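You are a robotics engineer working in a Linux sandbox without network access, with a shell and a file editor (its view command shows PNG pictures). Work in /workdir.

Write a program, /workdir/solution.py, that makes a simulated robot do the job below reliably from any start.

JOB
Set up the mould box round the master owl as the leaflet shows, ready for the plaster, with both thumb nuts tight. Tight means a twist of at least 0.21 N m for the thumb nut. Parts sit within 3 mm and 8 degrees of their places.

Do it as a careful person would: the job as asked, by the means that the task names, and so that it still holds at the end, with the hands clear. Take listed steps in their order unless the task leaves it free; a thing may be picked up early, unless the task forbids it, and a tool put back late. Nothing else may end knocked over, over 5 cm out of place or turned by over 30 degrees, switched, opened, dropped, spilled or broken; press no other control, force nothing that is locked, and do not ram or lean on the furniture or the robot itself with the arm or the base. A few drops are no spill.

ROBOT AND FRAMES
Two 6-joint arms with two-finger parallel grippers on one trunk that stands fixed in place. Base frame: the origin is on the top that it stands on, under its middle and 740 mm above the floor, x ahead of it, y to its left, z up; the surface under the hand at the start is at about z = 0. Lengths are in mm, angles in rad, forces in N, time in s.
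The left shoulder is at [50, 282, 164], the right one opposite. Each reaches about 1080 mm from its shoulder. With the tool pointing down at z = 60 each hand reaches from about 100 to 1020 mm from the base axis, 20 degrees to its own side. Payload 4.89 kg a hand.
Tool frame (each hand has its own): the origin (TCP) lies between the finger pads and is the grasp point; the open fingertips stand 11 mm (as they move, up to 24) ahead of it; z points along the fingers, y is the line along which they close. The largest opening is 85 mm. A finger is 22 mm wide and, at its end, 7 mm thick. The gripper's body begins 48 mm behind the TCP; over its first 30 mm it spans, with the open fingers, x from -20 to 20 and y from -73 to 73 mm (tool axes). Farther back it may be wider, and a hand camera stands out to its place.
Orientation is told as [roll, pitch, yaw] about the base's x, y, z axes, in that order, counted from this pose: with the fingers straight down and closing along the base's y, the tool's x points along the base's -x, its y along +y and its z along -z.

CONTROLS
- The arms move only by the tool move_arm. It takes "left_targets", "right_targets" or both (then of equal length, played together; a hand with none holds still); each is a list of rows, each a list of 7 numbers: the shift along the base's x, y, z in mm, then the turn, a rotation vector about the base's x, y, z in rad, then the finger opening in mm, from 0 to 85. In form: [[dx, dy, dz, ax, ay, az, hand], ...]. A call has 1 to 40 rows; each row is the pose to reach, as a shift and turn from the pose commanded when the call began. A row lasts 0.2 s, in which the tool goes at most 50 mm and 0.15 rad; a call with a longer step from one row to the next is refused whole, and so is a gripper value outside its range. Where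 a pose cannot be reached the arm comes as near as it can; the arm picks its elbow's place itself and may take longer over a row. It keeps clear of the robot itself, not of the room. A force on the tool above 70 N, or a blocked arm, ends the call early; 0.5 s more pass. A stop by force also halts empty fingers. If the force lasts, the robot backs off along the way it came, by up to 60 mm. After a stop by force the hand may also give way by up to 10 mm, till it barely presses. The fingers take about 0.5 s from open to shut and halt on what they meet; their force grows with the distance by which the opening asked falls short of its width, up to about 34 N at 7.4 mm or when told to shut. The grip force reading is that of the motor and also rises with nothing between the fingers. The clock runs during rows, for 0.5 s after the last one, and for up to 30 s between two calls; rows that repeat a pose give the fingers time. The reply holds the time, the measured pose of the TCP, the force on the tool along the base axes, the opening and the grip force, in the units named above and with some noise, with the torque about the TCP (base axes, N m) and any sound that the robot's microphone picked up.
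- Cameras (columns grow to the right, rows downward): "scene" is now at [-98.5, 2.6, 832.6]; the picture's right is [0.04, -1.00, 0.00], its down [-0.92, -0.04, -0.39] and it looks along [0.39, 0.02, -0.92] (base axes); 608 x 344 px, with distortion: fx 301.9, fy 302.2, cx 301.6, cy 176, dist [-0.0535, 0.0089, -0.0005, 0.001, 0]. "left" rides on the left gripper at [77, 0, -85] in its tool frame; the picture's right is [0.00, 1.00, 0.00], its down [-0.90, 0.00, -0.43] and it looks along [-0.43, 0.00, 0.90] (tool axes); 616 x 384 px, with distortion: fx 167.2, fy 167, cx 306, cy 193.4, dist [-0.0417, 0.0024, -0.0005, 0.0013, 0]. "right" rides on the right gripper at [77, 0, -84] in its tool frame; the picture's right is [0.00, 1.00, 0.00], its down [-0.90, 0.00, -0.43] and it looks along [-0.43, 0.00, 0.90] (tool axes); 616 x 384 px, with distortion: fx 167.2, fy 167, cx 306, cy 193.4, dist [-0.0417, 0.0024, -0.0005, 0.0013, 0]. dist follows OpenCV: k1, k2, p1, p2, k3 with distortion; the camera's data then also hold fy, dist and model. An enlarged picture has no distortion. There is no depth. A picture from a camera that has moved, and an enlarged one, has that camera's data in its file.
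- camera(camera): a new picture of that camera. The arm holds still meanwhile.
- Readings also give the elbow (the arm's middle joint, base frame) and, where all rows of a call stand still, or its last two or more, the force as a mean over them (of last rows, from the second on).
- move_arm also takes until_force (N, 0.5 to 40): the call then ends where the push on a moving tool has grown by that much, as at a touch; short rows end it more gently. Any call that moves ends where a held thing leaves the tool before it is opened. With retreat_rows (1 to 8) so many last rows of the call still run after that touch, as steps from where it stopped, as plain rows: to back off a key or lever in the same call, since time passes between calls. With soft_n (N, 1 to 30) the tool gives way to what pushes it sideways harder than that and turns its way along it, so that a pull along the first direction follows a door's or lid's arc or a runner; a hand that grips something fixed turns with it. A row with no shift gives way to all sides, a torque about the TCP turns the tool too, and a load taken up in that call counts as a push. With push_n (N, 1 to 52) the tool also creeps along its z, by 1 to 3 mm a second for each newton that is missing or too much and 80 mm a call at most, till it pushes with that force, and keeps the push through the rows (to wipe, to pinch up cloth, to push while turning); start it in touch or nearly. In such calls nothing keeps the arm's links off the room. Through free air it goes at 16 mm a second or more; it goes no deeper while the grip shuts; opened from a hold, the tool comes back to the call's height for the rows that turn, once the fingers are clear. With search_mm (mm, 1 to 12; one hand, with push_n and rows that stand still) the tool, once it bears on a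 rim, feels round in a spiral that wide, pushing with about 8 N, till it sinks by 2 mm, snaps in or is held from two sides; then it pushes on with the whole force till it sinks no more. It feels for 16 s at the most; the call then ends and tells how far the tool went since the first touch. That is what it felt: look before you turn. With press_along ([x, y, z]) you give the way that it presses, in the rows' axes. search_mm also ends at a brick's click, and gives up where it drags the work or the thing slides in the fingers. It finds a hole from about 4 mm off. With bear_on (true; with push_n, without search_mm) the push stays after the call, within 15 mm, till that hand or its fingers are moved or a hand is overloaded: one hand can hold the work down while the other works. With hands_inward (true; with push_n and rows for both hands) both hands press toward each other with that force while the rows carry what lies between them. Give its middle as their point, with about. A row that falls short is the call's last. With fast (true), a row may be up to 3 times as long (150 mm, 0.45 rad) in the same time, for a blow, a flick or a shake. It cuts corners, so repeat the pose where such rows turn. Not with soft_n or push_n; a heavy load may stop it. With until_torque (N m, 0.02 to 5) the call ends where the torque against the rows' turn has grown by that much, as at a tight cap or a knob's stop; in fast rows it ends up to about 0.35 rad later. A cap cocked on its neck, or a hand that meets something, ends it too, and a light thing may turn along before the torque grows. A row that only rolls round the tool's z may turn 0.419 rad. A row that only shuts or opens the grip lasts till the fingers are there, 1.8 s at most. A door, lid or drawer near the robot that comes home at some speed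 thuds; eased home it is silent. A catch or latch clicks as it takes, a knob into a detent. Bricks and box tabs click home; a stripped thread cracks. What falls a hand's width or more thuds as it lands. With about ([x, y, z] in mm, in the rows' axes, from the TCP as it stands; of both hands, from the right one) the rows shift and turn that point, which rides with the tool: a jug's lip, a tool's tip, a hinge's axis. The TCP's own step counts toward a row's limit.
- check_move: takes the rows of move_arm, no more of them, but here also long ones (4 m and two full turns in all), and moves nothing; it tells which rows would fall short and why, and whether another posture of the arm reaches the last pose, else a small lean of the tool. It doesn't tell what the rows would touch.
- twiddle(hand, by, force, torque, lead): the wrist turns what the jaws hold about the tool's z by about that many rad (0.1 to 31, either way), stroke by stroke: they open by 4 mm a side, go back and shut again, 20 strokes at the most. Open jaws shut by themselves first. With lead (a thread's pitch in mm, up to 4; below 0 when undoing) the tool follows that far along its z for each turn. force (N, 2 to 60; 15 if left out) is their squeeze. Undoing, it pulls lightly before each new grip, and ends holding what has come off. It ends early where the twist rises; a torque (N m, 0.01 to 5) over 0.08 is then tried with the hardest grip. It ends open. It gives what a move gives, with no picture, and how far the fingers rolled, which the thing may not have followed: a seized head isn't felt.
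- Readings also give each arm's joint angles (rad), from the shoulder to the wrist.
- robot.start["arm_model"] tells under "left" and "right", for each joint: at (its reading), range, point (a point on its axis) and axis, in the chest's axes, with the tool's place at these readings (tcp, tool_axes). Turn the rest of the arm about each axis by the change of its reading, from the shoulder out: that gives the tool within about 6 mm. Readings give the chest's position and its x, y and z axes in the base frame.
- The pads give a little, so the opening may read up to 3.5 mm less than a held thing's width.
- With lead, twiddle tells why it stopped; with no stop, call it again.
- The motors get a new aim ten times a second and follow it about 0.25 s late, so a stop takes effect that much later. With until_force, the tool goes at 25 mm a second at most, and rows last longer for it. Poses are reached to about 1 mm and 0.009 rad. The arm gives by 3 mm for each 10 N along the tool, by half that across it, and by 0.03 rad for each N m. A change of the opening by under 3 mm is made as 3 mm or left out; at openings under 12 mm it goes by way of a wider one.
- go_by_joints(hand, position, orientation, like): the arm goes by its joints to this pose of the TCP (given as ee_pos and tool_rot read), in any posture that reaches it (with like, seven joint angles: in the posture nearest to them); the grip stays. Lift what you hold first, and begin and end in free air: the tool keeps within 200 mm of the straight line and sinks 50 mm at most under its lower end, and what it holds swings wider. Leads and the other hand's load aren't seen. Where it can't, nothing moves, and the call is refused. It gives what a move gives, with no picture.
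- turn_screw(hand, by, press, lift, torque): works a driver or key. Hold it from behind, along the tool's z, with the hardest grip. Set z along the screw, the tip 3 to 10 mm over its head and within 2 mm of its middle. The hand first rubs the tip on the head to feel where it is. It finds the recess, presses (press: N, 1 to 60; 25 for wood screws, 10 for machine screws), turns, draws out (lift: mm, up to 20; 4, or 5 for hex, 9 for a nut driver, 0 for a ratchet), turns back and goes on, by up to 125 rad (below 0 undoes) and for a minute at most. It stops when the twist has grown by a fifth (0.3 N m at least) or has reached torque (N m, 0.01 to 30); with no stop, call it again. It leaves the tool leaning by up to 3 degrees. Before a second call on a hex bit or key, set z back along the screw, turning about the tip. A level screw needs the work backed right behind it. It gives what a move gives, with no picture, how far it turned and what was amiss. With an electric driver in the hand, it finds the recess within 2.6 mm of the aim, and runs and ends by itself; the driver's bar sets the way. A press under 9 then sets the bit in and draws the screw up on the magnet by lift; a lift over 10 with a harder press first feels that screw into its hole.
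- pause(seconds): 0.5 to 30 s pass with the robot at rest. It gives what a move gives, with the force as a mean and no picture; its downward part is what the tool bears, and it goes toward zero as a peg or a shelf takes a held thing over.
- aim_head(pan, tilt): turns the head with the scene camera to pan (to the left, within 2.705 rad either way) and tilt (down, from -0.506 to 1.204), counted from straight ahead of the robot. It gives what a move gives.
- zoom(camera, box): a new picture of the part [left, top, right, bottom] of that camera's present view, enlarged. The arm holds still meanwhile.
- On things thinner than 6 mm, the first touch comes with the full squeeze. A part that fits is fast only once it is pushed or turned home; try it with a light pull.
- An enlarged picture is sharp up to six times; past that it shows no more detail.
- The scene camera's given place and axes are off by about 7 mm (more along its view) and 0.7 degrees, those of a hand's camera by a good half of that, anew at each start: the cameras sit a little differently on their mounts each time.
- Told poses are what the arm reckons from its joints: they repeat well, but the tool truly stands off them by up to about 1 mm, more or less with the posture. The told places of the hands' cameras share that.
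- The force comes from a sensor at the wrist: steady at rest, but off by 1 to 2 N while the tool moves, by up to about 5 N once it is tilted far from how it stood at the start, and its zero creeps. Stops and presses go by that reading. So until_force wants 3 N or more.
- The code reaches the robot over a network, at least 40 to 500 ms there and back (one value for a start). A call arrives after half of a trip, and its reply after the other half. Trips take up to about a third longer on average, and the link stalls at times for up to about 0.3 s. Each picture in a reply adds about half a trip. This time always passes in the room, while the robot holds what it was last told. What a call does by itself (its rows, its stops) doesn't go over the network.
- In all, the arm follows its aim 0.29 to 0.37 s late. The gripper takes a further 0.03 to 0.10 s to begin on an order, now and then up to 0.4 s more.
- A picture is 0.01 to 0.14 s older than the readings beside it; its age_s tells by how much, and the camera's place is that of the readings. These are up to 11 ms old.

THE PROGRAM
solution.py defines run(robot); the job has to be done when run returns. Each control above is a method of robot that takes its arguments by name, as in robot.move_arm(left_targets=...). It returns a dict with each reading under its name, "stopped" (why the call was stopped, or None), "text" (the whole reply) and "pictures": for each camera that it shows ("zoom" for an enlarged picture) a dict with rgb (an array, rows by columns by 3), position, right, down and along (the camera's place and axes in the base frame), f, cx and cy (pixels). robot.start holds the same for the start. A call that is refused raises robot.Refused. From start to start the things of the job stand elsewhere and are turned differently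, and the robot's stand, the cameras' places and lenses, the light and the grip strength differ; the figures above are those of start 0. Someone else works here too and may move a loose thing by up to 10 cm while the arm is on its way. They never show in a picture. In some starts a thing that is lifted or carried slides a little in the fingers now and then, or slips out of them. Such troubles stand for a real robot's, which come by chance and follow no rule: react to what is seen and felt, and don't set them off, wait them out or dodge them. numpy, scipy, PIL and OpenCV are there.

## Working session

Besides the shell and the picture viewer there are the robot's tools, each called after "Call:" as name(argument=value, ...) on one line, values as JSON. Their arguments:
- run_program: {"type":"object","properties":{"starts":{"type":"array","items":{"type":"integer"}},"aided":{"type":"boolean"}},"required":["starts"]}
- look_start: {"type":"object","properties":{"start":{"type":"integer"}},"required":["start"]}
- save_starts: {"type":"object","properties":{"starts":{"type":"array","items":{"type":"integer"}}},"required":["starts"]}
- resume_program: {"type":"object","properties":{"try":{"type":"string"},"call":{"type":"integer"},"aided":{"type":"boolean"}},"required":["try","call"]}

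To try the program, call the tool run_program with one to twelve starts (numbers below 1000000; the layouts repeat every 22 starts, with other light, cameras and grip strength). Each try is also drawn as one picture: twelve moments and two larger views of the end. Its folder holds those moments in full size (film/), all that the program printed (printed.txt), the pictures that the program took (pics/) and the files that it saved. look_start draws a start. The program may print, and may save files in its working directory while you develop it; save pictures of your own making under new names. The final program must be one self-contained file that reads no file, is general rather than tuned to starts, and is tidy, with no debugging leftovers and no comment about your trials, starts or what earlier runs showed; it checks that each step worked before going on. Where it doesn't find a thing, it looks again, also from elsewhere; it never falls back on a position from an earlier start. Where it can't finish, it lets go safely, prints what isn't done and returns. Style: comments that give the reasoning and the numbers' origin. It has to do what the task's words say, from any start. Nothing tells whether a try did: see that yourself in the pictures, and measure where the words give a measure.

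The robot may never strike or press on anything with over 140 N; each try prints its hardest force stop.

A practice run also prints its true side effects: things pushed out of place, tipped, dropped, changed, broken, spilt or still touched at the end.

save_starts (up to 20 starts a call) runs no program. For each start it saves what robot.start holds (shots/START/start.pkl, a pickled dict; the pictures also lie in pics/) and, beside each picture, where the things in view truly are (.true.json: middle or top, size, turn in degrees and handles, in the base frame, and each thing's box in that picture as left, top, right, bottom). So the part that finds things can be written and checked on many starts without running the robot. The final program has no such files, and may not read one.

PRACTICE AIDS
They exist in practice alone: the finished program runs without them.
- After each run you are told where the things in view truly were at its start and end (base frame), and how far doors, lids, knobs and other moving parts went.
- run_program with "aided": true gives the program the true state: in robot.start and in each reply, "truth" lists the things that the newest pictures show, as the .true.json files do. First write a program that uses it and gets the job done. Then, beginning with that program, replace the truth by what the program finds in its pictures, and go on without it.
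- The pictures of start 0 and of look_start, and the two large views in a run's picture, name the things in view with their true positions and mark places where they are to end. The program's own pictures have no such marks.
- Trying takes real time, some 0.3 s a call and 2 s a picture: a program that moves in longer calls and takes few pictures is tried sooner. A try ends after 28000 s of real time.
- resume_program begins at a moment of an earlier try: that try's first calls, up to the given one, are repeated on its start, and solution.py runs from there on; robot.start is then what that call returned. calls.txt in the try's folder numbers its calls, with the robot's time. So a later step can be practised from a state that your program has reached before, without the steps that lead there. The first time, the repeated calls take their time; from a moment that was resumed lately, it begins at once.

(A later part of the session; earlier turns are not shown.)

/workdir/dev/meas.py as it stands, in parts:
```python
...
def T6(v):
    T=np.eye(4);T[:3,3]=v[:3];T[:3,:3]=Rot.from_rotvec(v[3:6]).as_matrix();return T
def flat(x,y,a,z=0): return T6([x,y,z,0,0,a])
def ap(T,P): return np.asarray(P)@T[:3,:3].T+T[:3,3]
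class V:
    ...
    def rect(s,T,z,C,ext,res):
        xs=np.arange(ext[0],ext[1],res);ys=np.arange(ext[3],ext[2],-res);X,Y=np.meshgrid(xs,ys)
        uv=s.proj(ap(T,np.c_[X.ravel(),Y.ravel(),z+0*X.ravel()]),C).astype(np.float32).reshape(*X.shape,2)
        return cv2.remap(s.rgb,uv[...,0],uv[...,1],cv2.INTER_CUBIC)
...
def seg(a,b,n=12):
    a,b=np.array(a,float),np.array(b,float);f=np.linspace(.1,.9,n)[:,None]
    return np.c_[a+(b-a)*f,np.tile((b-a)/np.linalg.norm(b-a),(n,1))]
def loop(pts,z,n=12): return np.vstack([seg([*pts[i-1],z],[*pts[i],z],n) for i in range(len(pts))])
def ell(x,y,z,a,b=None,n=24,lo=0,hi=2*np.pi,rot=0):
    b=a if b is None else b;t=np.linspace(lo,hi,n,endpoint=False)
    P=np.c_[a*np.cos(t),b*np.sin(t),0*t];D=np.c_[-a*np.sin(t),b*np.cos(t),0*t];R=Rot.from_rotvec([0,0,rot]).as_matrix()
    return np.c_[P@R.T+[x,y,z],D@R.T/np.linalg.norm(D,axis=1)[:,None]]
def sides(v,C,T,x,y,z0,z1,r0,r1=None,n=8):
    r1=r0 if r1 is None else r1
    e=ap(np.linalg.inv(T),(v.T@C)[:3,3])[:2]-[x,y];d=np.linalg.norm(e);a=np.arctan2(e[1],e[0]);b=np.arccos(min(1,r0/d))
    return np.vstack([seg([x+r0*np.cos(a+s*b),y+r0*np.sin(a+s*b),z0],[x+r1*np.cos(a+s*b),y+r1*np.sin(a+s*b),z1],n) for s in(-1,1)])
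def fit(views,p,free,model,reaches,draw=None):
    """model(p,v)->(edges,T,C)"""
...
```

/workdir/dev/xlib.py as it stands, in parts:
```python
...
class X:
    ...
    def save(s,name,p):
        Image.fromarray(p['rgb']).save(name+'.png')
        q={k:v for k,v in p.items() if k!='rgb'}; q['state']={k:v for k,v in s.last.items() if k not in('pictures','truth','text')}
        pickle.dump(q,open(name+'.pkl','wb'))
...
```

View /tmp/b.png

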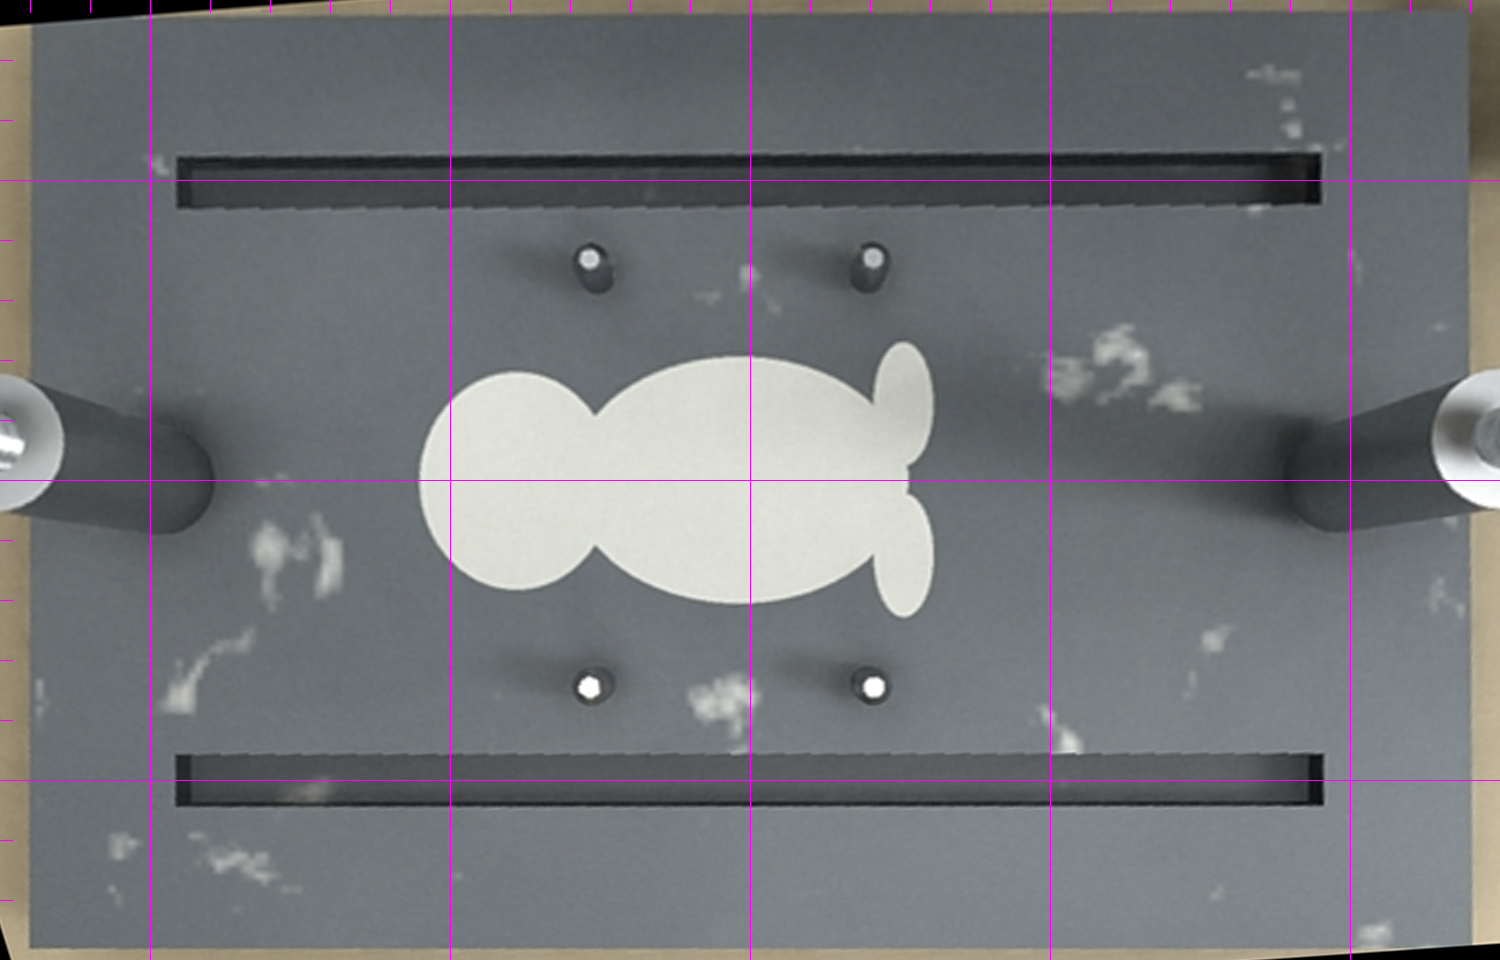

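```bash
cd /workdir/dev; cat > m2.py <<'EOF'
from meas import *
vs=[V('004_start0',n) for n in 'base0 base0a base0b base1 base1a base1b base2 base2a base2b'.split()]
p=pickle.load(open('p_base.pkl','rb'))
p.update(gl=95.5,gy=50,gw=4.3,hx=-39,ha=16,hb=18,bx=-1.5,ba=28,bb=20.5,fx=25.5,fy=12.5,fa=5,fb=10.3,p1=-25.5,p2=20,py=34,pr=3,pz=30,pt=1.6,px=98,pR=9,ph=78,tr=4,th=114,tt=3,z0=0,z=0)
for v in vs:
    for k in 'xyz': p[v.name[:5]+k]=0
def CC(p): return T6([p['c%d'%i] for i in range(6)])
def m0(p,v):
    g=type('g',(),p);L,W,h=g.L,g.W,g.h
    T=flat(p['x'],p['y'],p['a'],g.z);C=CC(p)
    E=[loop([(L,W),(-L,W),(-L,-W),(L,-W)],h,30)]
    if v.name.startswith('base2'): E.append(seg([-L,-W,0],[L,-W,0],30))
    for s in(-1,1):
        E.append(loop([(g.gl,s*g.gy+g.gw),(-g.gl,s*g.gy+g.gw),(-g.gl,s*g.gy-g.gw),(g.gl,s*g.gy-g.gw)],h,20))
        E.append(ell(g.fx,s*g.fy,h,g.fa,g.fb,12,-1.2*s,2.6*s))
        E.append(ell(g.bx,0,h,g.ba,g.bb,12,s*.7,s*2.5))
        for x in(g.p1,g.p2):
            E.append(ell(x,s*g.py,g.pz,g.pt,None,10))
            if v.name=='base2b': E.append(sides(v,C,T,x,s*g.py,h+1,g.pz-3,g.pr))
        E.append(ell(s*g.px,0,g.ph,g.pR));E.append(sides(v,C,T,s*g.px,0,h,g.ph,g.pR))
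        E.append(sides(v,C,T,s*g.px,0,g.ph+8,g.th-2,g.tr));E.append(ell(s*g.px,0,g.th,g.tt,None,12))
    E.append(ell(g.hx,0,h,g.ha,g.hb,20,.8,2*np.pi-.8))
    return np.vstack(E),T,C
F='x y a c0 c1 c2 c3 c4 c5 h gl gy gw hx ha hb bx ba bb fx fy fa fb p1 p2 py pr pz pt px pR ph tr tt'.split()
p=fit(vs,p,F,m0,[8,6,4,3,2,2],'/tmp/a.png')
pickle.dump(p,open('p_base2.pkl','wb'))
EOF
python3 m2.py
```

```text
median px 0.124 2722 {'x': 300.72, 'y': 74.38, 'a': -1.64, 'c0': -0.063, 'c1': 0.0025, 'c2': -5.2, 'c3': -0.0087, 'c4': -0.0054, 'c5': 0.0001, 'h': 22.46, 'gl': 95.52, 'gy': 49.96, 'gw': 4.36, 'hx': -38.51, 'ha': 16.24, 'hb': 18.16, 'bx': -1.4, 'ba': 28.06, 'bb': 20.58, 'fx': 25.97, 'fy': 12.58, 'fa': 4.99, 'fb': 10.27, 'p1': -25.0, 'p2': 19.96, 'py': 33.97, 'pr': 3.0, 'pz': 36.38, 'pt': 1.51, 'px': 98.07, 'pR': 8.99, 'ph': 84.38, 'tr': 3.97, 'tt': 3.0}
```

View /tmp/a.png

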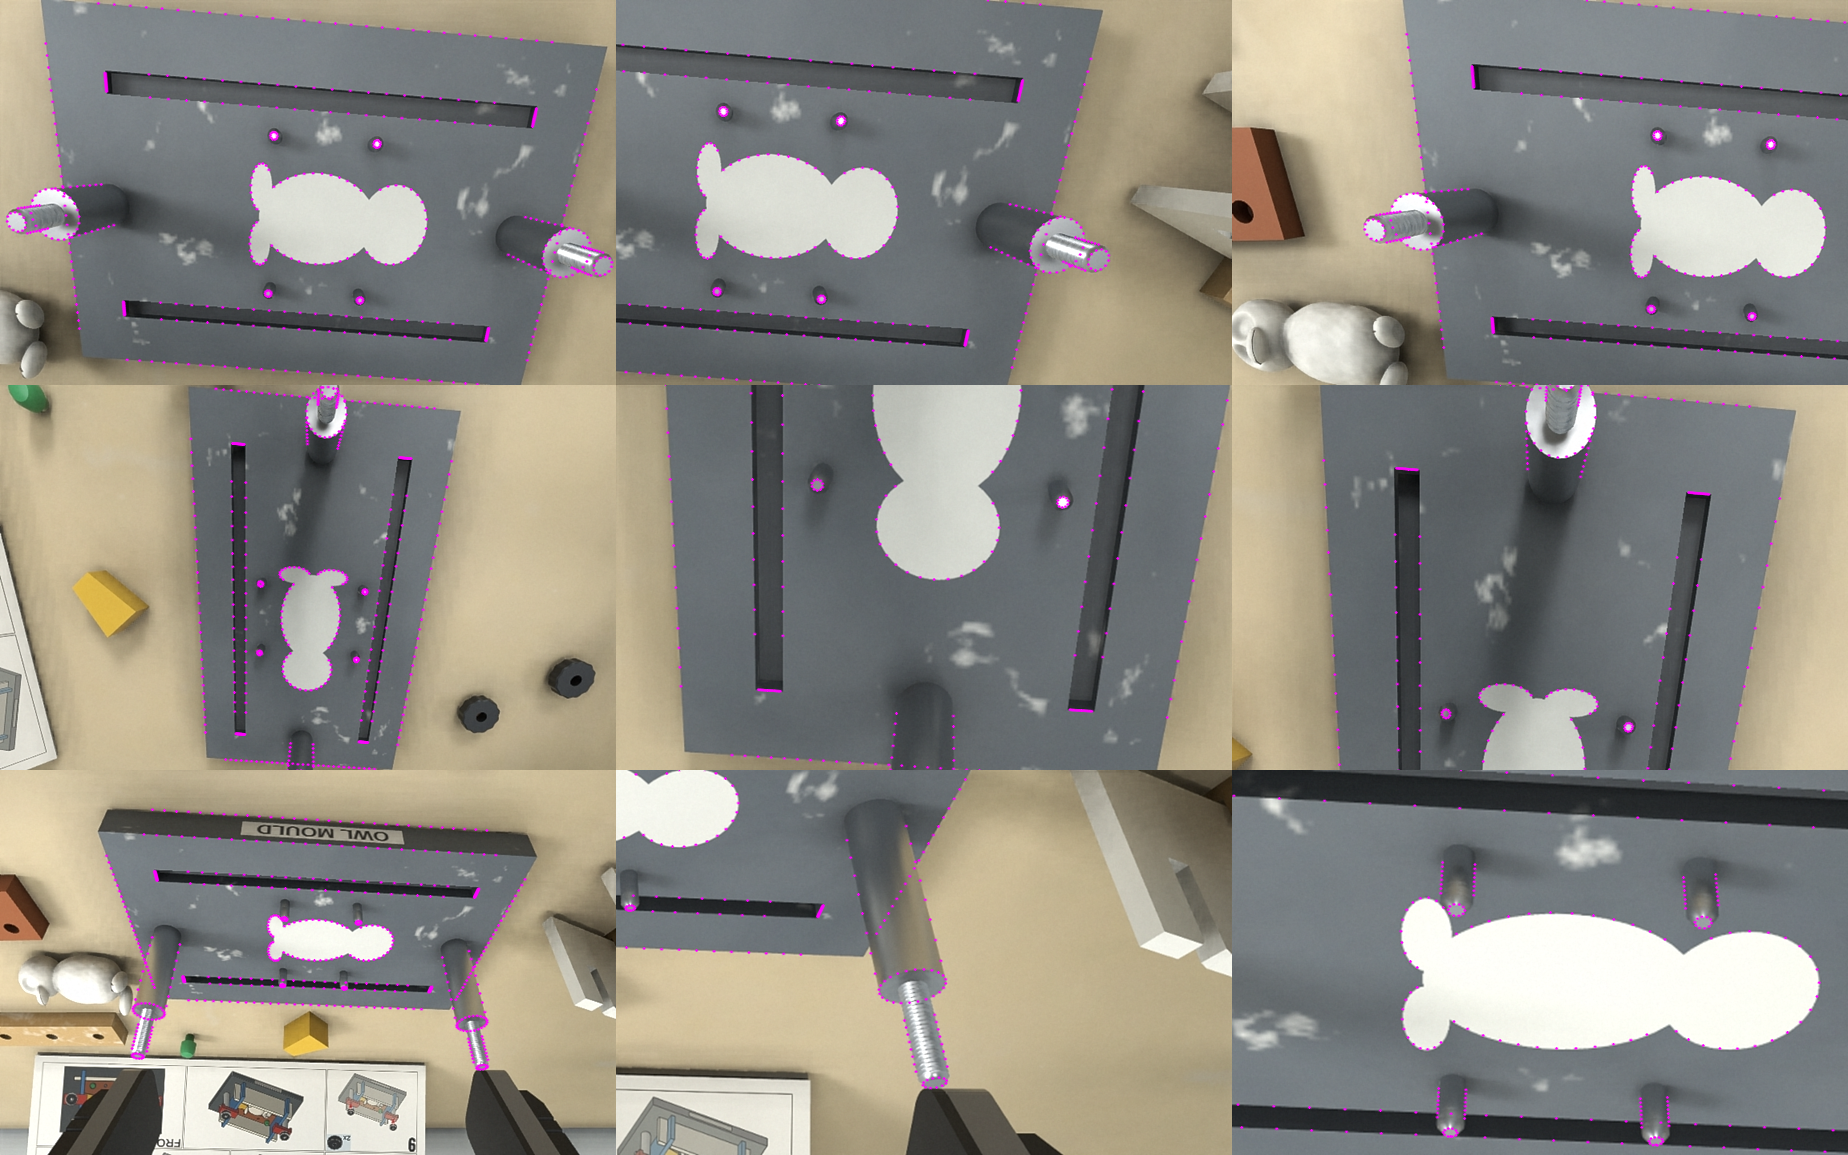

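```bash
cd /workdir/dev; cat > m3.py <<'EOF'
from meas import *
pb=pickle.load(open('p_base2.pkl','rb'));C=T6([pb['c%d'%i] for i in range(6)])
def grid(im,ext,res):
    for x in range(-200,200,5):
        u=int((x-ext[0])/res);cv2.line(im,(u,0),(u,6 if x%10 else 12),(255,0,255),1)
        if x%10==0: cv2.putText(im,str(x),(u-10,26),0,.35,(0,0,0))
    for y in range(-200,200,5):
        u=int((ext[3]-y)/res);cv2.line(im,(0,u),(6 if y%10 else 12,u),(255,0,255),1)
        if y%10==0: cv2.putText(im,str(y),(14,u+3),0,.35,(0,0,0))
    return im
if __name__=='__main__':
  out=[]
  for n,c,a in(('half0',(285,-185),-89),('half1',(216,-210),-83)):
    ext=[-75,75,-28,28];im=V('004_start0',n).rect(flat(*c,np.radians(a)),16.3,C,ext,.1)
    out.append(grid(im,ext,.1))
  ext=[-75,75,-28,28];out.append(grid(V('005_start0','owl0').rect(flat(355,-113,np.radians(82)),18,C,ext,.1),ext,.1))
  Image.fromarray(np.vstack(out)).save('/tmp/b.png')
EOF
python3 m3.py
```

```text
(no output)
```

View /tmp/b.png

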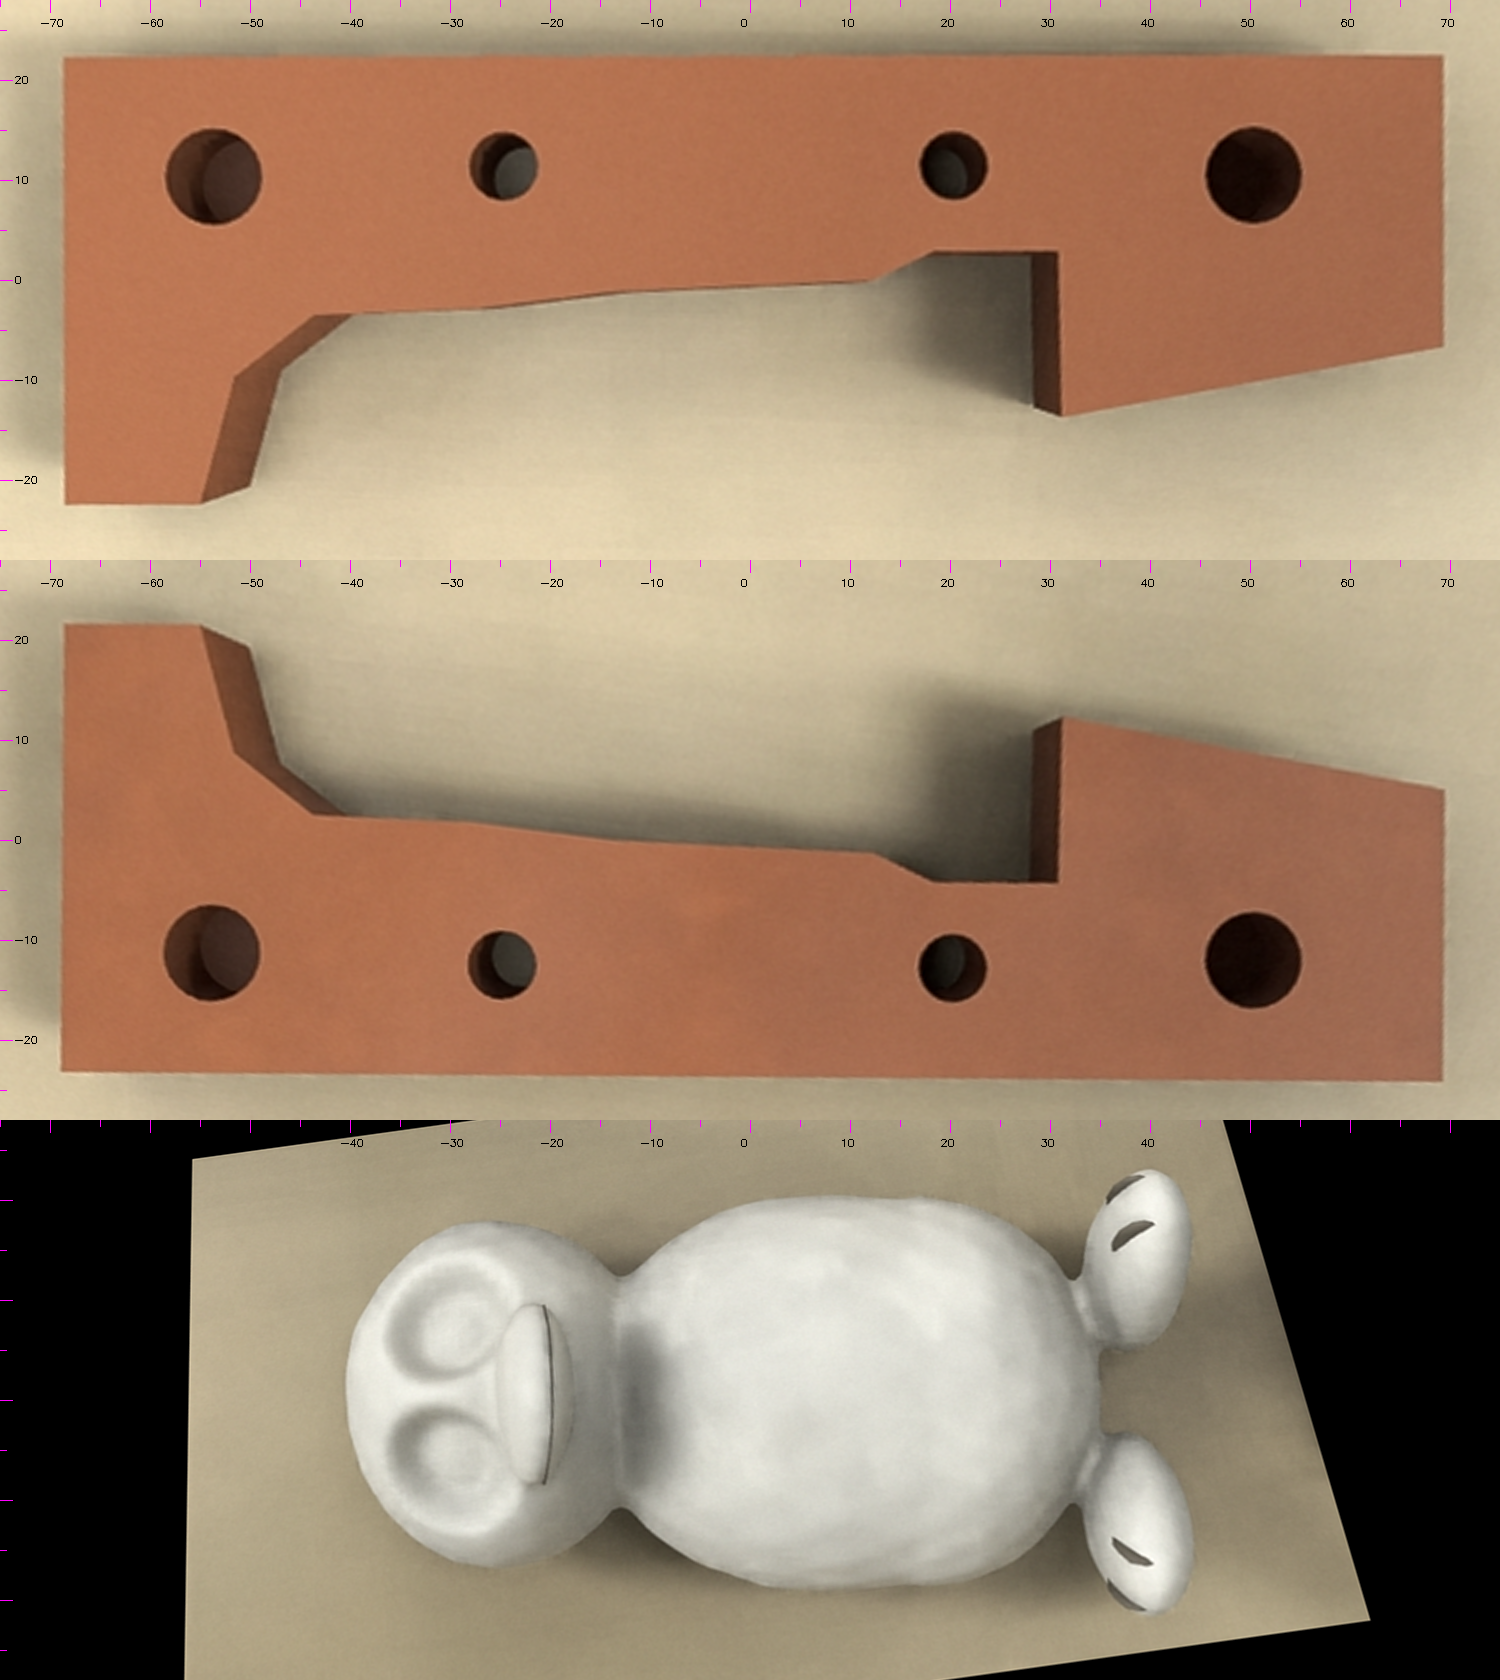

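```bash
cd /workdir/dev; cat > m4.py <<'EOF'
from meas import *
from m3 import C
A='004_start0';B='005_start0';r=np.radians
def P(p): return type('g',(),p)
def off(p,v): return T6([p.get(v.name+'x',0),p.get(v.name+'y',0),p.get(v.name+'z',0),0,0,0])
def prism(pts,z0,z1,v,T,top=True):
    eye=ap(np.linalg.inv(T),(v.T@C)[:3,3]);E=[loop(pts,z1)] if top else [];n=len(pts);pts=np.array(pts,float)
    fr=[(pts[i][1]-pts[i-1][1])*(eye[0]-pts[i][0])-(pts[i][0]-pts[i-1][0])*(eye[1]-pts[i][1])>0 for i in range(n)]
    for i in range(n):
        if fr[i]: E.append(seg([*pts[i-1],z0],[*pts[i],z0]))
        if fr[i] or fr[(i+1)%n]: E.append(seg([*pts[i],z0],[*pts[i],z1]))
    return np.vstack(E)
import sys
w=sys.argv[1]
if w=='plug':
  vs=[V(A,'plug0'),V(A,'plug1')]
  def m(p,v):
    g=P(p);T=flat(g.x,g.y,g.a);return prism([(g.l,-g.w1),(g.l,g.w1),(-g.l,g.w0),(-g.l,-g.w0)],0,g.h,v,flat(445,65,r(127))),off(p,v)@T,C
  p=dict(x=445,y=65,a=r(127),l=18.5,w0=8,w1=15,h=26,plug1x=0,plug1y=0,plug1z=0,plug0z=0)
  fit(vs,p,list(p),m,[25,20,15,8,4,2],'/tmp/m_plug.png')
if w=='stud':
  vs=[V(A,'stud0'),V(A,'stud1'),V(B,'claw2')]
  def m(p,v):
    g=P(p);T=off(p,v)@flat(*{'stud0':(376,-366),'stud1':(502,-321),'claw2':(40,-158)}[v.name],0)
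    e=ap(np.linalg.inv(T),(v.T@C)[:3,3]);a=np.arctan2(e[1],e[0])
    E=[ell(0,0,24,g.rt),sides(v,C,T,0,0,g.z1,g.z2,g.R),sides(v,C,T,0,0,g.z2,24,g.R,g.rt),ell(0,0,g.z1,g.R,None,16,a-1.4,a+1.4),ell(0,0,0,g.rb,None,12,a-1,a+1)]
    if v.name!='stud0':E.append(sides(v,C,T,0,0,1.5,6,g.rs))
    return np.vstack(E),T,C
  p=dict(rt=5.5,R=7.5,z1=10,z2=19,rs=4.4,rb=3.8,**{n+k:0 for n in('stud0','stud1','claw2') for k in 'xy'})
  fit(vs,p,list(p),m,[25,20,15,8,4,3],'/tmp/m_stud.png')
if w=='claw':
  vs=[V(A,'claw0'),V(A,'claw1'),V(B,'claw2'),V(B,'claw3')]
  def m(p,v):
    g=P(p);c={'claw0':(77,-210,r(-37)),'claw1':(112,-291,r(42))};c['claw2']=c['claw0'];c['claw3']=c['claw1']
    T0=flat(*c[v.name]);T=off(p,v)@T0@flat(0,0,p[v.name+'a'])
    bx=lambda x0,x1,w:[(x1,-w),(x1,w),(x0,w),(x0,-w)]
    E=[prism(bx(-27,27,12),g.z1,g.h,v,T0),ell(g.hx*s,0,g.h,g.hr)]
    return np.vstack(E),T,C
  s=float(sys.argv[2]);p=dict(z1=6,h=17,hx=10,hr=4.6,**{v.name+k:0 for v in vs for k in 'xya'})
  fit(vs,p,list(p),m,[25,20,15,8,4,3],'/tmp/m_claw.png')
if w=='nut':
  vs=[V(A,'nut1'),V(B,'nut2')]
  def m(p,v):
    g=P(p);T=off(p,v)@flat(98,123,0);e=ap(np.linalg.inv(T),(v.T@C)[:3,3]);a=np.arctan2(e[1],e[0])
    E=[ell(0,0,17,g.hr)] if v.name=='nut1' else [sides(v,C,T,0,0,0,4,g.rc),ell(0,0,0,g.rc,None,12,a-1,a+1),ell(0,0,g.z1,g.R-.7,None,12,a-.8,a+.8),sides(v,C,T,0,0,g.z1+1,16,g.R),ell(0,0,17,g.R-.7,None,12,a+2.3,a+4)]
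    return np.vstack(E),T,C
  p=dict(hr=4.3,rc=9,z1=5,R=14.8,**{v.name+k:0 for v in vs for k in 'xy'})
  fit(vs,p,list(p),m,[25,20,15,8,4,3],'/tmp/m_nut.png')
EOF
python3 m4.py plug; python3 m4.py stud; python3 m4.py claw 1; python3 m4.py nut; python3 -c "
from PIL import Image
ims=[Image.open(f'/tmp/m_{n}.png').crop((0,0,1848,384)) for n in ('plug','stud','claw','nut')]
W=Image.new('RGB',(1848,384*4))
for i,m in enumerate(ims): W.paste(m,(0,384*i))
W.resize((1386,1152)).save('/tmp/a.png')"
```

```text
median px 0.052 164 {'x': 444.6, 'y': 64.81, 'a': 2.22, 'l': 18.3, 'w0': 8.03, 'w1': 14.81, 'h': 26.06, 'plug1x': -0.32, 'plug1y': 0.71, 'plug1z': 0.32, 'plug0z': 0.22}
median px 0.29 186 {'rt': 5.47, 'R': 7.27, 'z1': 11.37, 'z2': 20.68, 'rs': 4.21, 'rb': 2.74, 'stud0x': -1.88, 'stud0y': 0.02, 'stud1x': -2.1, 'stud1y': 0.63, 'claw2x': 8.74, 'claw2y': -3.61}
median px 0.255 471 {'z1': 5.84, 'h': 16.82, 'hx': 9.03, 'hr': 4.82, 'claw0x': -0.99, 'claw0y': 0.97, 'claw0a': 0.0134, 'claw1x': -1.01, 'claw1y': 0.39, 'claw1a': -0.003, 'claw2x': -2.45, 'claw2y': 1.33, 'claw2a': 0.0139, 'claw3x': -4.72, 'claw3y': 0.29, 'claw3a': 0.0152}
median px 0.113 87 {'hr': 4.3, 'rc': 8.8, 'z1': 5.63, 'R': 14.64, 'nut1x': 0.84, 'nut1y': 2.72, 'nut2x': 1.71, 'nut2y': -5.7}
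```

View /tmp/a.png

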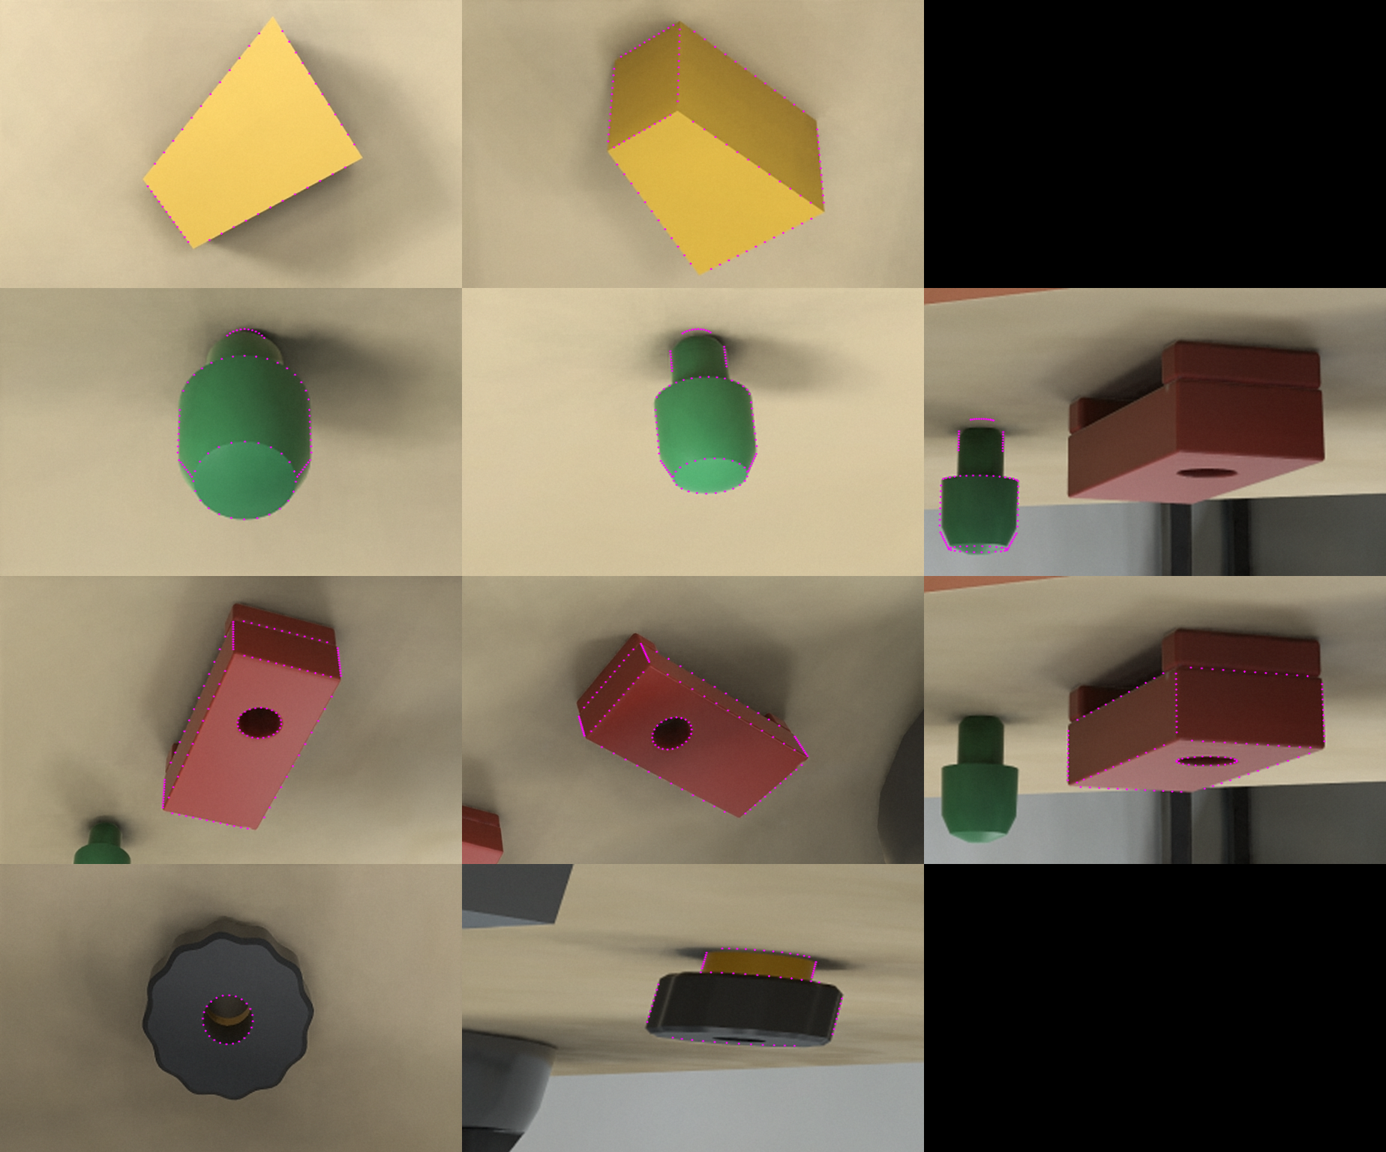

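```bash
cd /workdir/dev; cat > a_geom.py <<'EOF'
import itertools

import cv2
import numpy as np
from scipy.spatial.transform import Rotation

# ----------------------------------------------------------------------------
# Poses: 4 x 4 matrices, mm and rad.
# ----------------------------------------------------------------------------

PI = np.pi
UP = np.array([0.0, 0.0, 1.0])
TOOL_DOWN = np.diag([-1.0, 1.0, -1.0, 1.0])     # the tool's axes at roll = pitch = yaw = 0


def pose(shift=(0, 0, 0), turn=(0, 0, 0)):
    T = np.eye(4)
    T[:3, :3] = cv2.Rodrigues(np.array(turn, float))[0]
    T[:3, 3] = shift
    return T


def flat(x, y, yaw=0.0, z=0.0):
    return pose((x, y, z), (0, 0, yaw))


def inv(T):
    out = np.eye(4)
    out[:3, :3] = T[:3, :3].T
    out[:3, 3] = -T[:3, :3].T @ T[:3, 3]
    return out


def apply(T, points):
    return np.asarray(points, float) @ T[:3, :3].T + T[:3, 3]


def shifted(T, by):
    return pose(by) @ T


def turn_of(T):
    return Rotation.from_matrix(T[:3, :3]).as_rotvec()


def yaw_of(T):
    return np.arctan2(T[1, 0], T[0, 0])


def tilt_of(T):
    return np.arccos(np.clip(T[2, 2], -1, 1))


def distance(A, B):
    return np.linalg.norm(A[:3, 3] - B[:3, 3])


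def angle(A, B):
    return np.linalg.norm(turn_of(inv(A) @ B))


def blend(A, B, share):
    """The pose that lies this share of the straight way from A to B."""
    T = A @ pose(turn=share * turn_of(inv(A) @ B))
    T[:3, 3] = A[:3, 3] + share * (B[:3, 3] - A[:3, 3])
    return T


def unit(v):
    return v / np.maximum(np.linalg.norm(v, axis=-1, keepdims=True), 1e-9)


class Boxes:
    """A set of oriented boxes, to keep clear of and to hide what lies behind them."""

    def __init__(self, boxes):
        frames = np.array([T for T, _ in boxes]).reshape(-1, 4, 4)
        self.half = np.array([half for _, half in boxes], float).reshape(-1, 3)
        self.axes = frames[:, :3, :3]
        self.origin = np.einsum("bi,bij->bj", frames[:, :3, 3], self.axes)

    def local(self, points):
        stacked = self.axes.transpose(1, 0, 2).reshape(3, -1)
        return (points @ stacked).reshape(*points.shape[:-1], -1, 3) - self.origin

    def gap(self, points):
        """Distance from each point to the nearest box, below zero inside one."""
        if not len(self.half):
            return np.full(points.shape[:-1], np.inf)
        d = np.abs(self.local(points)) - self.half
        outside = np.sqrt((np.maximum(d, 0) ** 2).sum(-1))
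        return (outside + np.minimum(d.max(-1), 0)).min(-1)

    def hide(self, points, eye):
        """Which points have a box between them and the eye (slab test)."""
        if not len(self.half):
            return np.zeros(len(points), bool)
        start = self.local(points)
        way = self.local(eye[None]) - start
        way[np.abs(way) < 1e-9] = 1e-9
        a, b = (-self.half - start) / way, (self.half - start) / way
        enter = np.maximum(np.minimum(a, b).max(-1), 0)
        leave = np.minimum(np.maximum(a, b).min(-1), 1)
        return (enter < leave).any(1)


def box(x, y, z):
    """A box from its ranges along the three axes, as (pose of its middle, half sizes)."""
    ranges = np.array([x, y, z], float)
    return pose(ranges.mean(1)), np.abs(ranges[:, 1] - ranges[:, 0]) / 2


def moved(T, boxes, grow=0.0):
    return [(T @ frame, np.maximum(half + grow, 0.1)) for frame, half in boxes]


CUBE = np.array(list(itertools.product((-1.0, 1.0), repeat=3)))


def corners(boxes):
    return np.vstack([apply(frame, CUBE * half) for frame, half in boxes])

EOF
cat > b_arm.py <<'EOF'

# ----------------------------------------------------------------------------
# The arms' kinematics and bodies.
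# The link lengths are read off robot.start["arm_model"]; the left arm is the
# mirror image of the right one. Joints: pan, shoulder, elbow, three at the wrist.
# ----------------------------------------------------------------------------

SIDE = {"left": -1.0, "right": 1.0}
ARM_FOOT = np.array([60.0, -420.0, 164.0])      # the right arm's pan axis at shoulder height
UPPER_ARM, FOREARM, WRIST, WRIST_TO_TCP = 425.0, 392.0, 100.0, 242.0
OFFSET = 134.0                                  # the tool's plane lies this far beside the pan axis
# The told joint ranges, each less 0.05 to 0.1 rad. The elbow and the fifth joint
# also stay away from stretched, where rows of tool poses would be ambiguous.
JOINT_LOW = np.array([-2.88, -1.55, 0.30, -1.05, 0.45, -2.98])
JOINT_HIGH = np.array([2.88, 1.85, 2.81, 4.65, 2.69, 2.98])


def links(hand, q):
    """Axes and joint places for rows of joint angles, as of the right arm."""
    pan, lift, elbow, w1, w2, w3 = np.atleast_2d(q).T[:, :, None]
    ahead = np.hstack([np.cos(pan), np.sin(pan), 0 * pan])
    side = np.hstack([-np.sin(pan), np.cos(pan), 0 * pan])
    upper = np.sin(lift) * ahead + np.cos(lift) * UP
    fore = np.sin(lift + elbow) * ahead + np.cos(lift + elbow) * UP
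    axis = np.cos(lift + elbow - w1) * ahead - np.sin(lift + elbow - w1) * UP
    z = np.sin(w2) * np.cross(side, axis) + np.cos(w2) * side
    x = -np.cos(w3) * axis - np.sin(w3) * np.cross(z, axis)
    knee = ARM_FOOT + UPPER_ARM * upper
    wrist = knee + FOREARM * fore
    centre = wrist + OFFSET * side + WRIST * axis
    flip = np.array([1, SIDE[hand], 1])
    parts = dict(side=side, upper=upper, fore=fore, axis=axis, x=x, z=z, knee=knee,
                 wrist=wrist, centre=centre, foot=ARM_FOOT + 0 * knee)
    return {name: value * flip for name, value in parts.items()}


def tool_poses(hand, q):
    k = links(hand, q)
    T = np.tile(np.eye(4), (len(k["z"]), 1, 1))
    T[:, :3, 0], T[:, :3, 1], T[:, :3, 2] = k["x"], np.cross(k["z"], k["x"]), k["z"]
    T[:, :3, 3] = k["centre"] + WRIST_TO_TCP * k["z"]
    return T


def joints_for(hand, poses):
    """Joint angles for tool poses, elbow up; NaN where a pose is out of reach."""
    T = np.asarray(poses).reshape(-1, 4, 4)
    flip = np.array([1, SIDE[hand], 1])
    x, z = T[:, :3, 0] * flip, T[:, :3, 2] * flip
    centre = T[:, :3, 3] * flip - WRIST_TO_TCP * z - ARM_FOOT
    with np.errstate(invalid="ignore"):
        pan = (np.arctan2(centre[:, 1], centre[:, 0])
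               - np.arcsin(OFFSET / np.hypot(centre[:, 0], centre[:, 1])))
        ahead = np.stack([np.cos(pan), np.sin(pan), 0 * pan], 1)
        side = np.cross(UP, ahead)
        axis = unit(np.cross(z, side))
        wrist = centre - WRIST * axis
        out, high = (wrist * ahead).sum(1), wrist[:, 2]
        elbow = np.arccos((out ** 2 + high ** 2 - UPPER_ARM ** 2 - FOREARM ** 2)
                          / (2 * UPPER_ARM * FOREARM))
        lift = np.arctan2(out, high) - np.arctan2(FOREARM * np.sin(elbow),
                                                  UPPER_ARM + FOREARM * np.cos(elbow))
        w1 = lift + elbow - np.arctan2(-axis[:, 2], (axis * ahead).sum(1))
        w2 = np.arccos((z * side).sum(1))
        w3 = np.arctan2((np.cross(x, axis) * z).sum(1), -(axis * x).sum(1))
        q = np.stack([pan, lift, elbow, w1, w2, w3], 1)
        q[~((q >= JOINT_LOW) & (q <= JOINT_HIGH)).all(1)] = np.nan
    return q


def capsules(hand, q):
    """The arm's links as (name, one end, other end, radius), sized like a UR5e's."""
    k = links(hand, q)
    side, foot, knee, wrist, centre, z = (k[n] for n in ("side", "foot", "knee", "wrist", "centre", "z"))
    return [
        ("foot", foot - 160 * UP, foot - 130 * UP, 75),
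        ("column", foot - 100 * UP, foot + 20 * UP, 60),
        ("shoulder", foot + 38 * side, foot + 158 * side, 60),
        ("upper", foot + 138 * side, foot + 138 * side + 400 * k["upper"], 52),
        ("elbow", knee + 27 * side, knee + 147 * side, 58),
        ("fore", knee + 7 * side, wrist + 7 * side, 40),
        ("wrist1", wrist - 13 * side, wrist + 127 * side, 41),
        ("wrist2", centre - 110 * k["axis"], centre + 10 * k["axis"], 41),
        ("wrist3", centre - 20 * z, centre + 112 * z, 41),
    ]

EOF
cat > e4.py <<'EOF'
import pickle,re
def run(robot):
    rng=np.random.default_rng(0)
    def meas(r,h):
        T=np.eye(4);T[:3,:3]=Rotation.from_euler('xyz',r[h+'_tool_rot']).as_matrix();T=T@TOOL_DOWN;T[:3,3]=r[h+'_ee_pos'];return T
    def row(A,B,g=85): return [*map(float,B[:3,3]-A[:3,3]),*map(float,Rotation.from_matrix(B[:3,:3]@A[:3,:3].T).as_rotvec()),g]
    def qq(r,h): return np.delete(r[h+'_joint angles'],2)
    h='right';log=[]
    cmd=flat(330,-80,0.4,200)@TOOL_DOWN
    r=robot.go_by_joints(hand=h,position=[330,-80,200],orientation=[0,0,.4]);print(r['text'][:300])
    def move(T,tag,n=1,g=85,**k):
        nonlocal cmd
        n=max(n,int(np.ceil(distance(cmd,T)/45)),int(np.ceil(angle(cmd,T)/.14)))
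        r=robot.move_arm(right_targets=[row(cmd,blend(cmd,T,(i+1)/n),g) for i in range(n)],**k);cmd=T
        log.append((tag,T,meas(r,h),qq(r,h),r['right_force'],r['right_grip_width']));return r
    log.append(('gbj',cmd,meas(r,h),qq(r,h),0,0));c0=cmd
    for i in range(25): move(c0@pose(rng.normal(0,15,3),rng.normal(0,.03,3)),'big')
    move(c0,'big')
    for i in range(30): move(shifted(cmd,[0.25*(1 if i<15 else -1),0,0]),'x')
    for i in range(20): move(shifted(cmd,[0,0,-1]),'z')
    # check_move boundaries
    chk=[]
    for h2 in('right','left'):
      last=robot.pause(seconds=.5);A=meas(last,h2) if h2=='left' else cmd
      for i in range(260):
        s=SIDE[h2]
        if i%2: a=rng.uniform(-.6,2.2);d=rng.uniform(110,230);p=[60+d*np.cos(a),s*(-420+d*np.sin(a)),rng.uniform(20,60)]
        else: p=[rng.uniform(-30,130),rng.uniform(-130,200)*s,rng.uniform(20,150)]
        B=flat(p[0],p[1],rng.uniform(-1.5,1.5)+s*.8,p[2])@TOOL_DOWN@pose(turn=[0,rng.choice([0,0,-.5,-.25,.25,.5]),0])
        M=B.copy();M[:3,3]=[280,-s*150,200];M2=shifted(B,[0,0,0])
        r=robot.check_move(**{h2+'_targets':[row(A,M),row(A,B)]})
        chk.append((h2,M,B,r['text'],qq(last,'left'),qq(last,'right')))
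    # fingertip reach against the opening
    move(flat(200,-80,0,80)@TOOL_DOWN,'t')
    for g in(85,60,40,24,12):
        move(cmd,'t',4,g);T=cmd
        r=move(shifted(T,[0,0,-75]),'touch',20,g,until_force=3);print(g,r['stopped'],r['right_ee_pos'],r['right_force'],r['right_grip_width'],r['time'])
        r=robot.pause(seconds=.5);print('  ',r['right_ee_pos'],r['right_force'])
        cmd=meas(r,h);r=move(shifted(cmd,[0,0,20]),'t',1,g);print('   up',np.round(cmd[:3,3],1),r['right_ee_pos'])
        r=robot.go_by_joints(hand=h,position=[200,-80,80],orientation=[0,0,0]);cmd=T;print('   gbj',r['right_ee_pos'],r['right_tool_rot'],r['time'])
    pickle.dump((log,chk),open('log.pkl','wb'))
EOF
cat a_geom.py b_arm.py e4.py > ../solution.py
cat a_geom.py b_arm.py > /tmp/k.py; cat >> /tmp/k.py <<'EOF'
import pickle
for s in range(3):
    d=pickle.load(open(f'/workdir/shots/{s}/start.pkl','rb'))
    for h in SIDE:
        q=np.delete(d['arm_model'][h]['at'],2);T=tool_poses(h,q)[0]
        print(np.round(T[:3,3]-d[h+'_ee_pos'],2),np.abs(T[:3,:3].T-d['arm_model'][h]['tool_axes']).max().round(4),np.abs(joints_for(h,T)-q).max().round(6))
import json
print([t for t in json.load(open('/workdir/shots/7/pics/000_left.true.json'))['things']+json.load(open('/workdir/shots/7/pics/000_right.true.json'))['things']+json.load(open('/workdir/shots/8/pics/000_left.true.json'))['things']+json.load(open('/workdir/shots/8/pics/000_right.true.json'))['things'] if t['name'].split()[-1] in('leaflet','block') or 'rack' in t['name']])
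EOF
python3 /tmp/k.py
```

```text
[ 0.   -0.08 -0.02] 0.0001 0.0
[0.01 0.05 0.14] 0.0001 0.0
[-0.03 -0.23  0.12] 0.0 0.0
[-0.06 -0.11  0.2 ] 0.0001 0.0
[-0.15 -0.28  0.06] 0.0001 0.0
[-0.05 -0.07  0.02] 0.0001 0.0
[{'name': 'mould leaflet', 'centre': [610.0, 86.0, 133.0], 'size': [420.0, 193.0, 265.0], 'yaw': -88.0, 'tilt': 0, 'foot_top_z': [0.0, 265.0], 'box': [-9, 107, 254, 296]}, {'name': 'stud block', 'centre': [442.0, -195.0, 8.0], 'size': [170.0, 36.0, 16.0], 'yaw': -90.0, 'tilt': 0, 'foot_top_z': [0.0, 16.0], 'box': [-8, 65, 44, 94]}, {'name': 'mould leaflet', 'centre': [610.0, 86.0, 133.0], 'size': [420.0, 193.0, 265.0], 'yaw': -88.0, 'tilt': 0, 'foot_top_z': [0.0, 265.0], 'box': [248, 130, 629, 336]}, {'name': 'stud block', 'centre': [442.0, -195.0, 8.0], 'size': [170.0, 36.0, 16.0], 'yaw': -90.0, 'tilt': 0, 'foot_top_z': [0.0, 16.0], 'box': [178, 80, 280, 107]}, {'name': 'mould leaflet', 'centre': [594.0, 84.0, 133.0], 'size': [420.0, 193.0, 265.0], 'yaw': -95.0, 'tilt': 0, 'foot_top_z': [0.0, 265.0], 'box': [116, 114, 580, 339]}, {'name': 'board rack', 'centre': [366.0, 222.0, 9.0], 'size': [70.0, 180.0, 18.0], 'yaw': -91.0, 'tilt': 0, 'foot_top_z': [0.0, 18.0], 'box': [393, 11, 468, 100]}, {'name': 'mould leaflet', 'centre': [594.0, 84.0, 133.0], 'size': [420.0, 193.0, 265.0], 'yaw': -95.0, 'tilt': 0, 'foot_top_z': [0.0, 265.0], 'box': [429, 140, 629, 302]}, {'name': 'board rack', 'centre': [366.0, 222.0, 9.0], 'size': [70.0, 180.0, 18.0], 'yaw': -91.0, 'tilt': 0, 'foot_top_z': [0.0, 18.0], 'box': [575, 56, 629, 137]}]
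```

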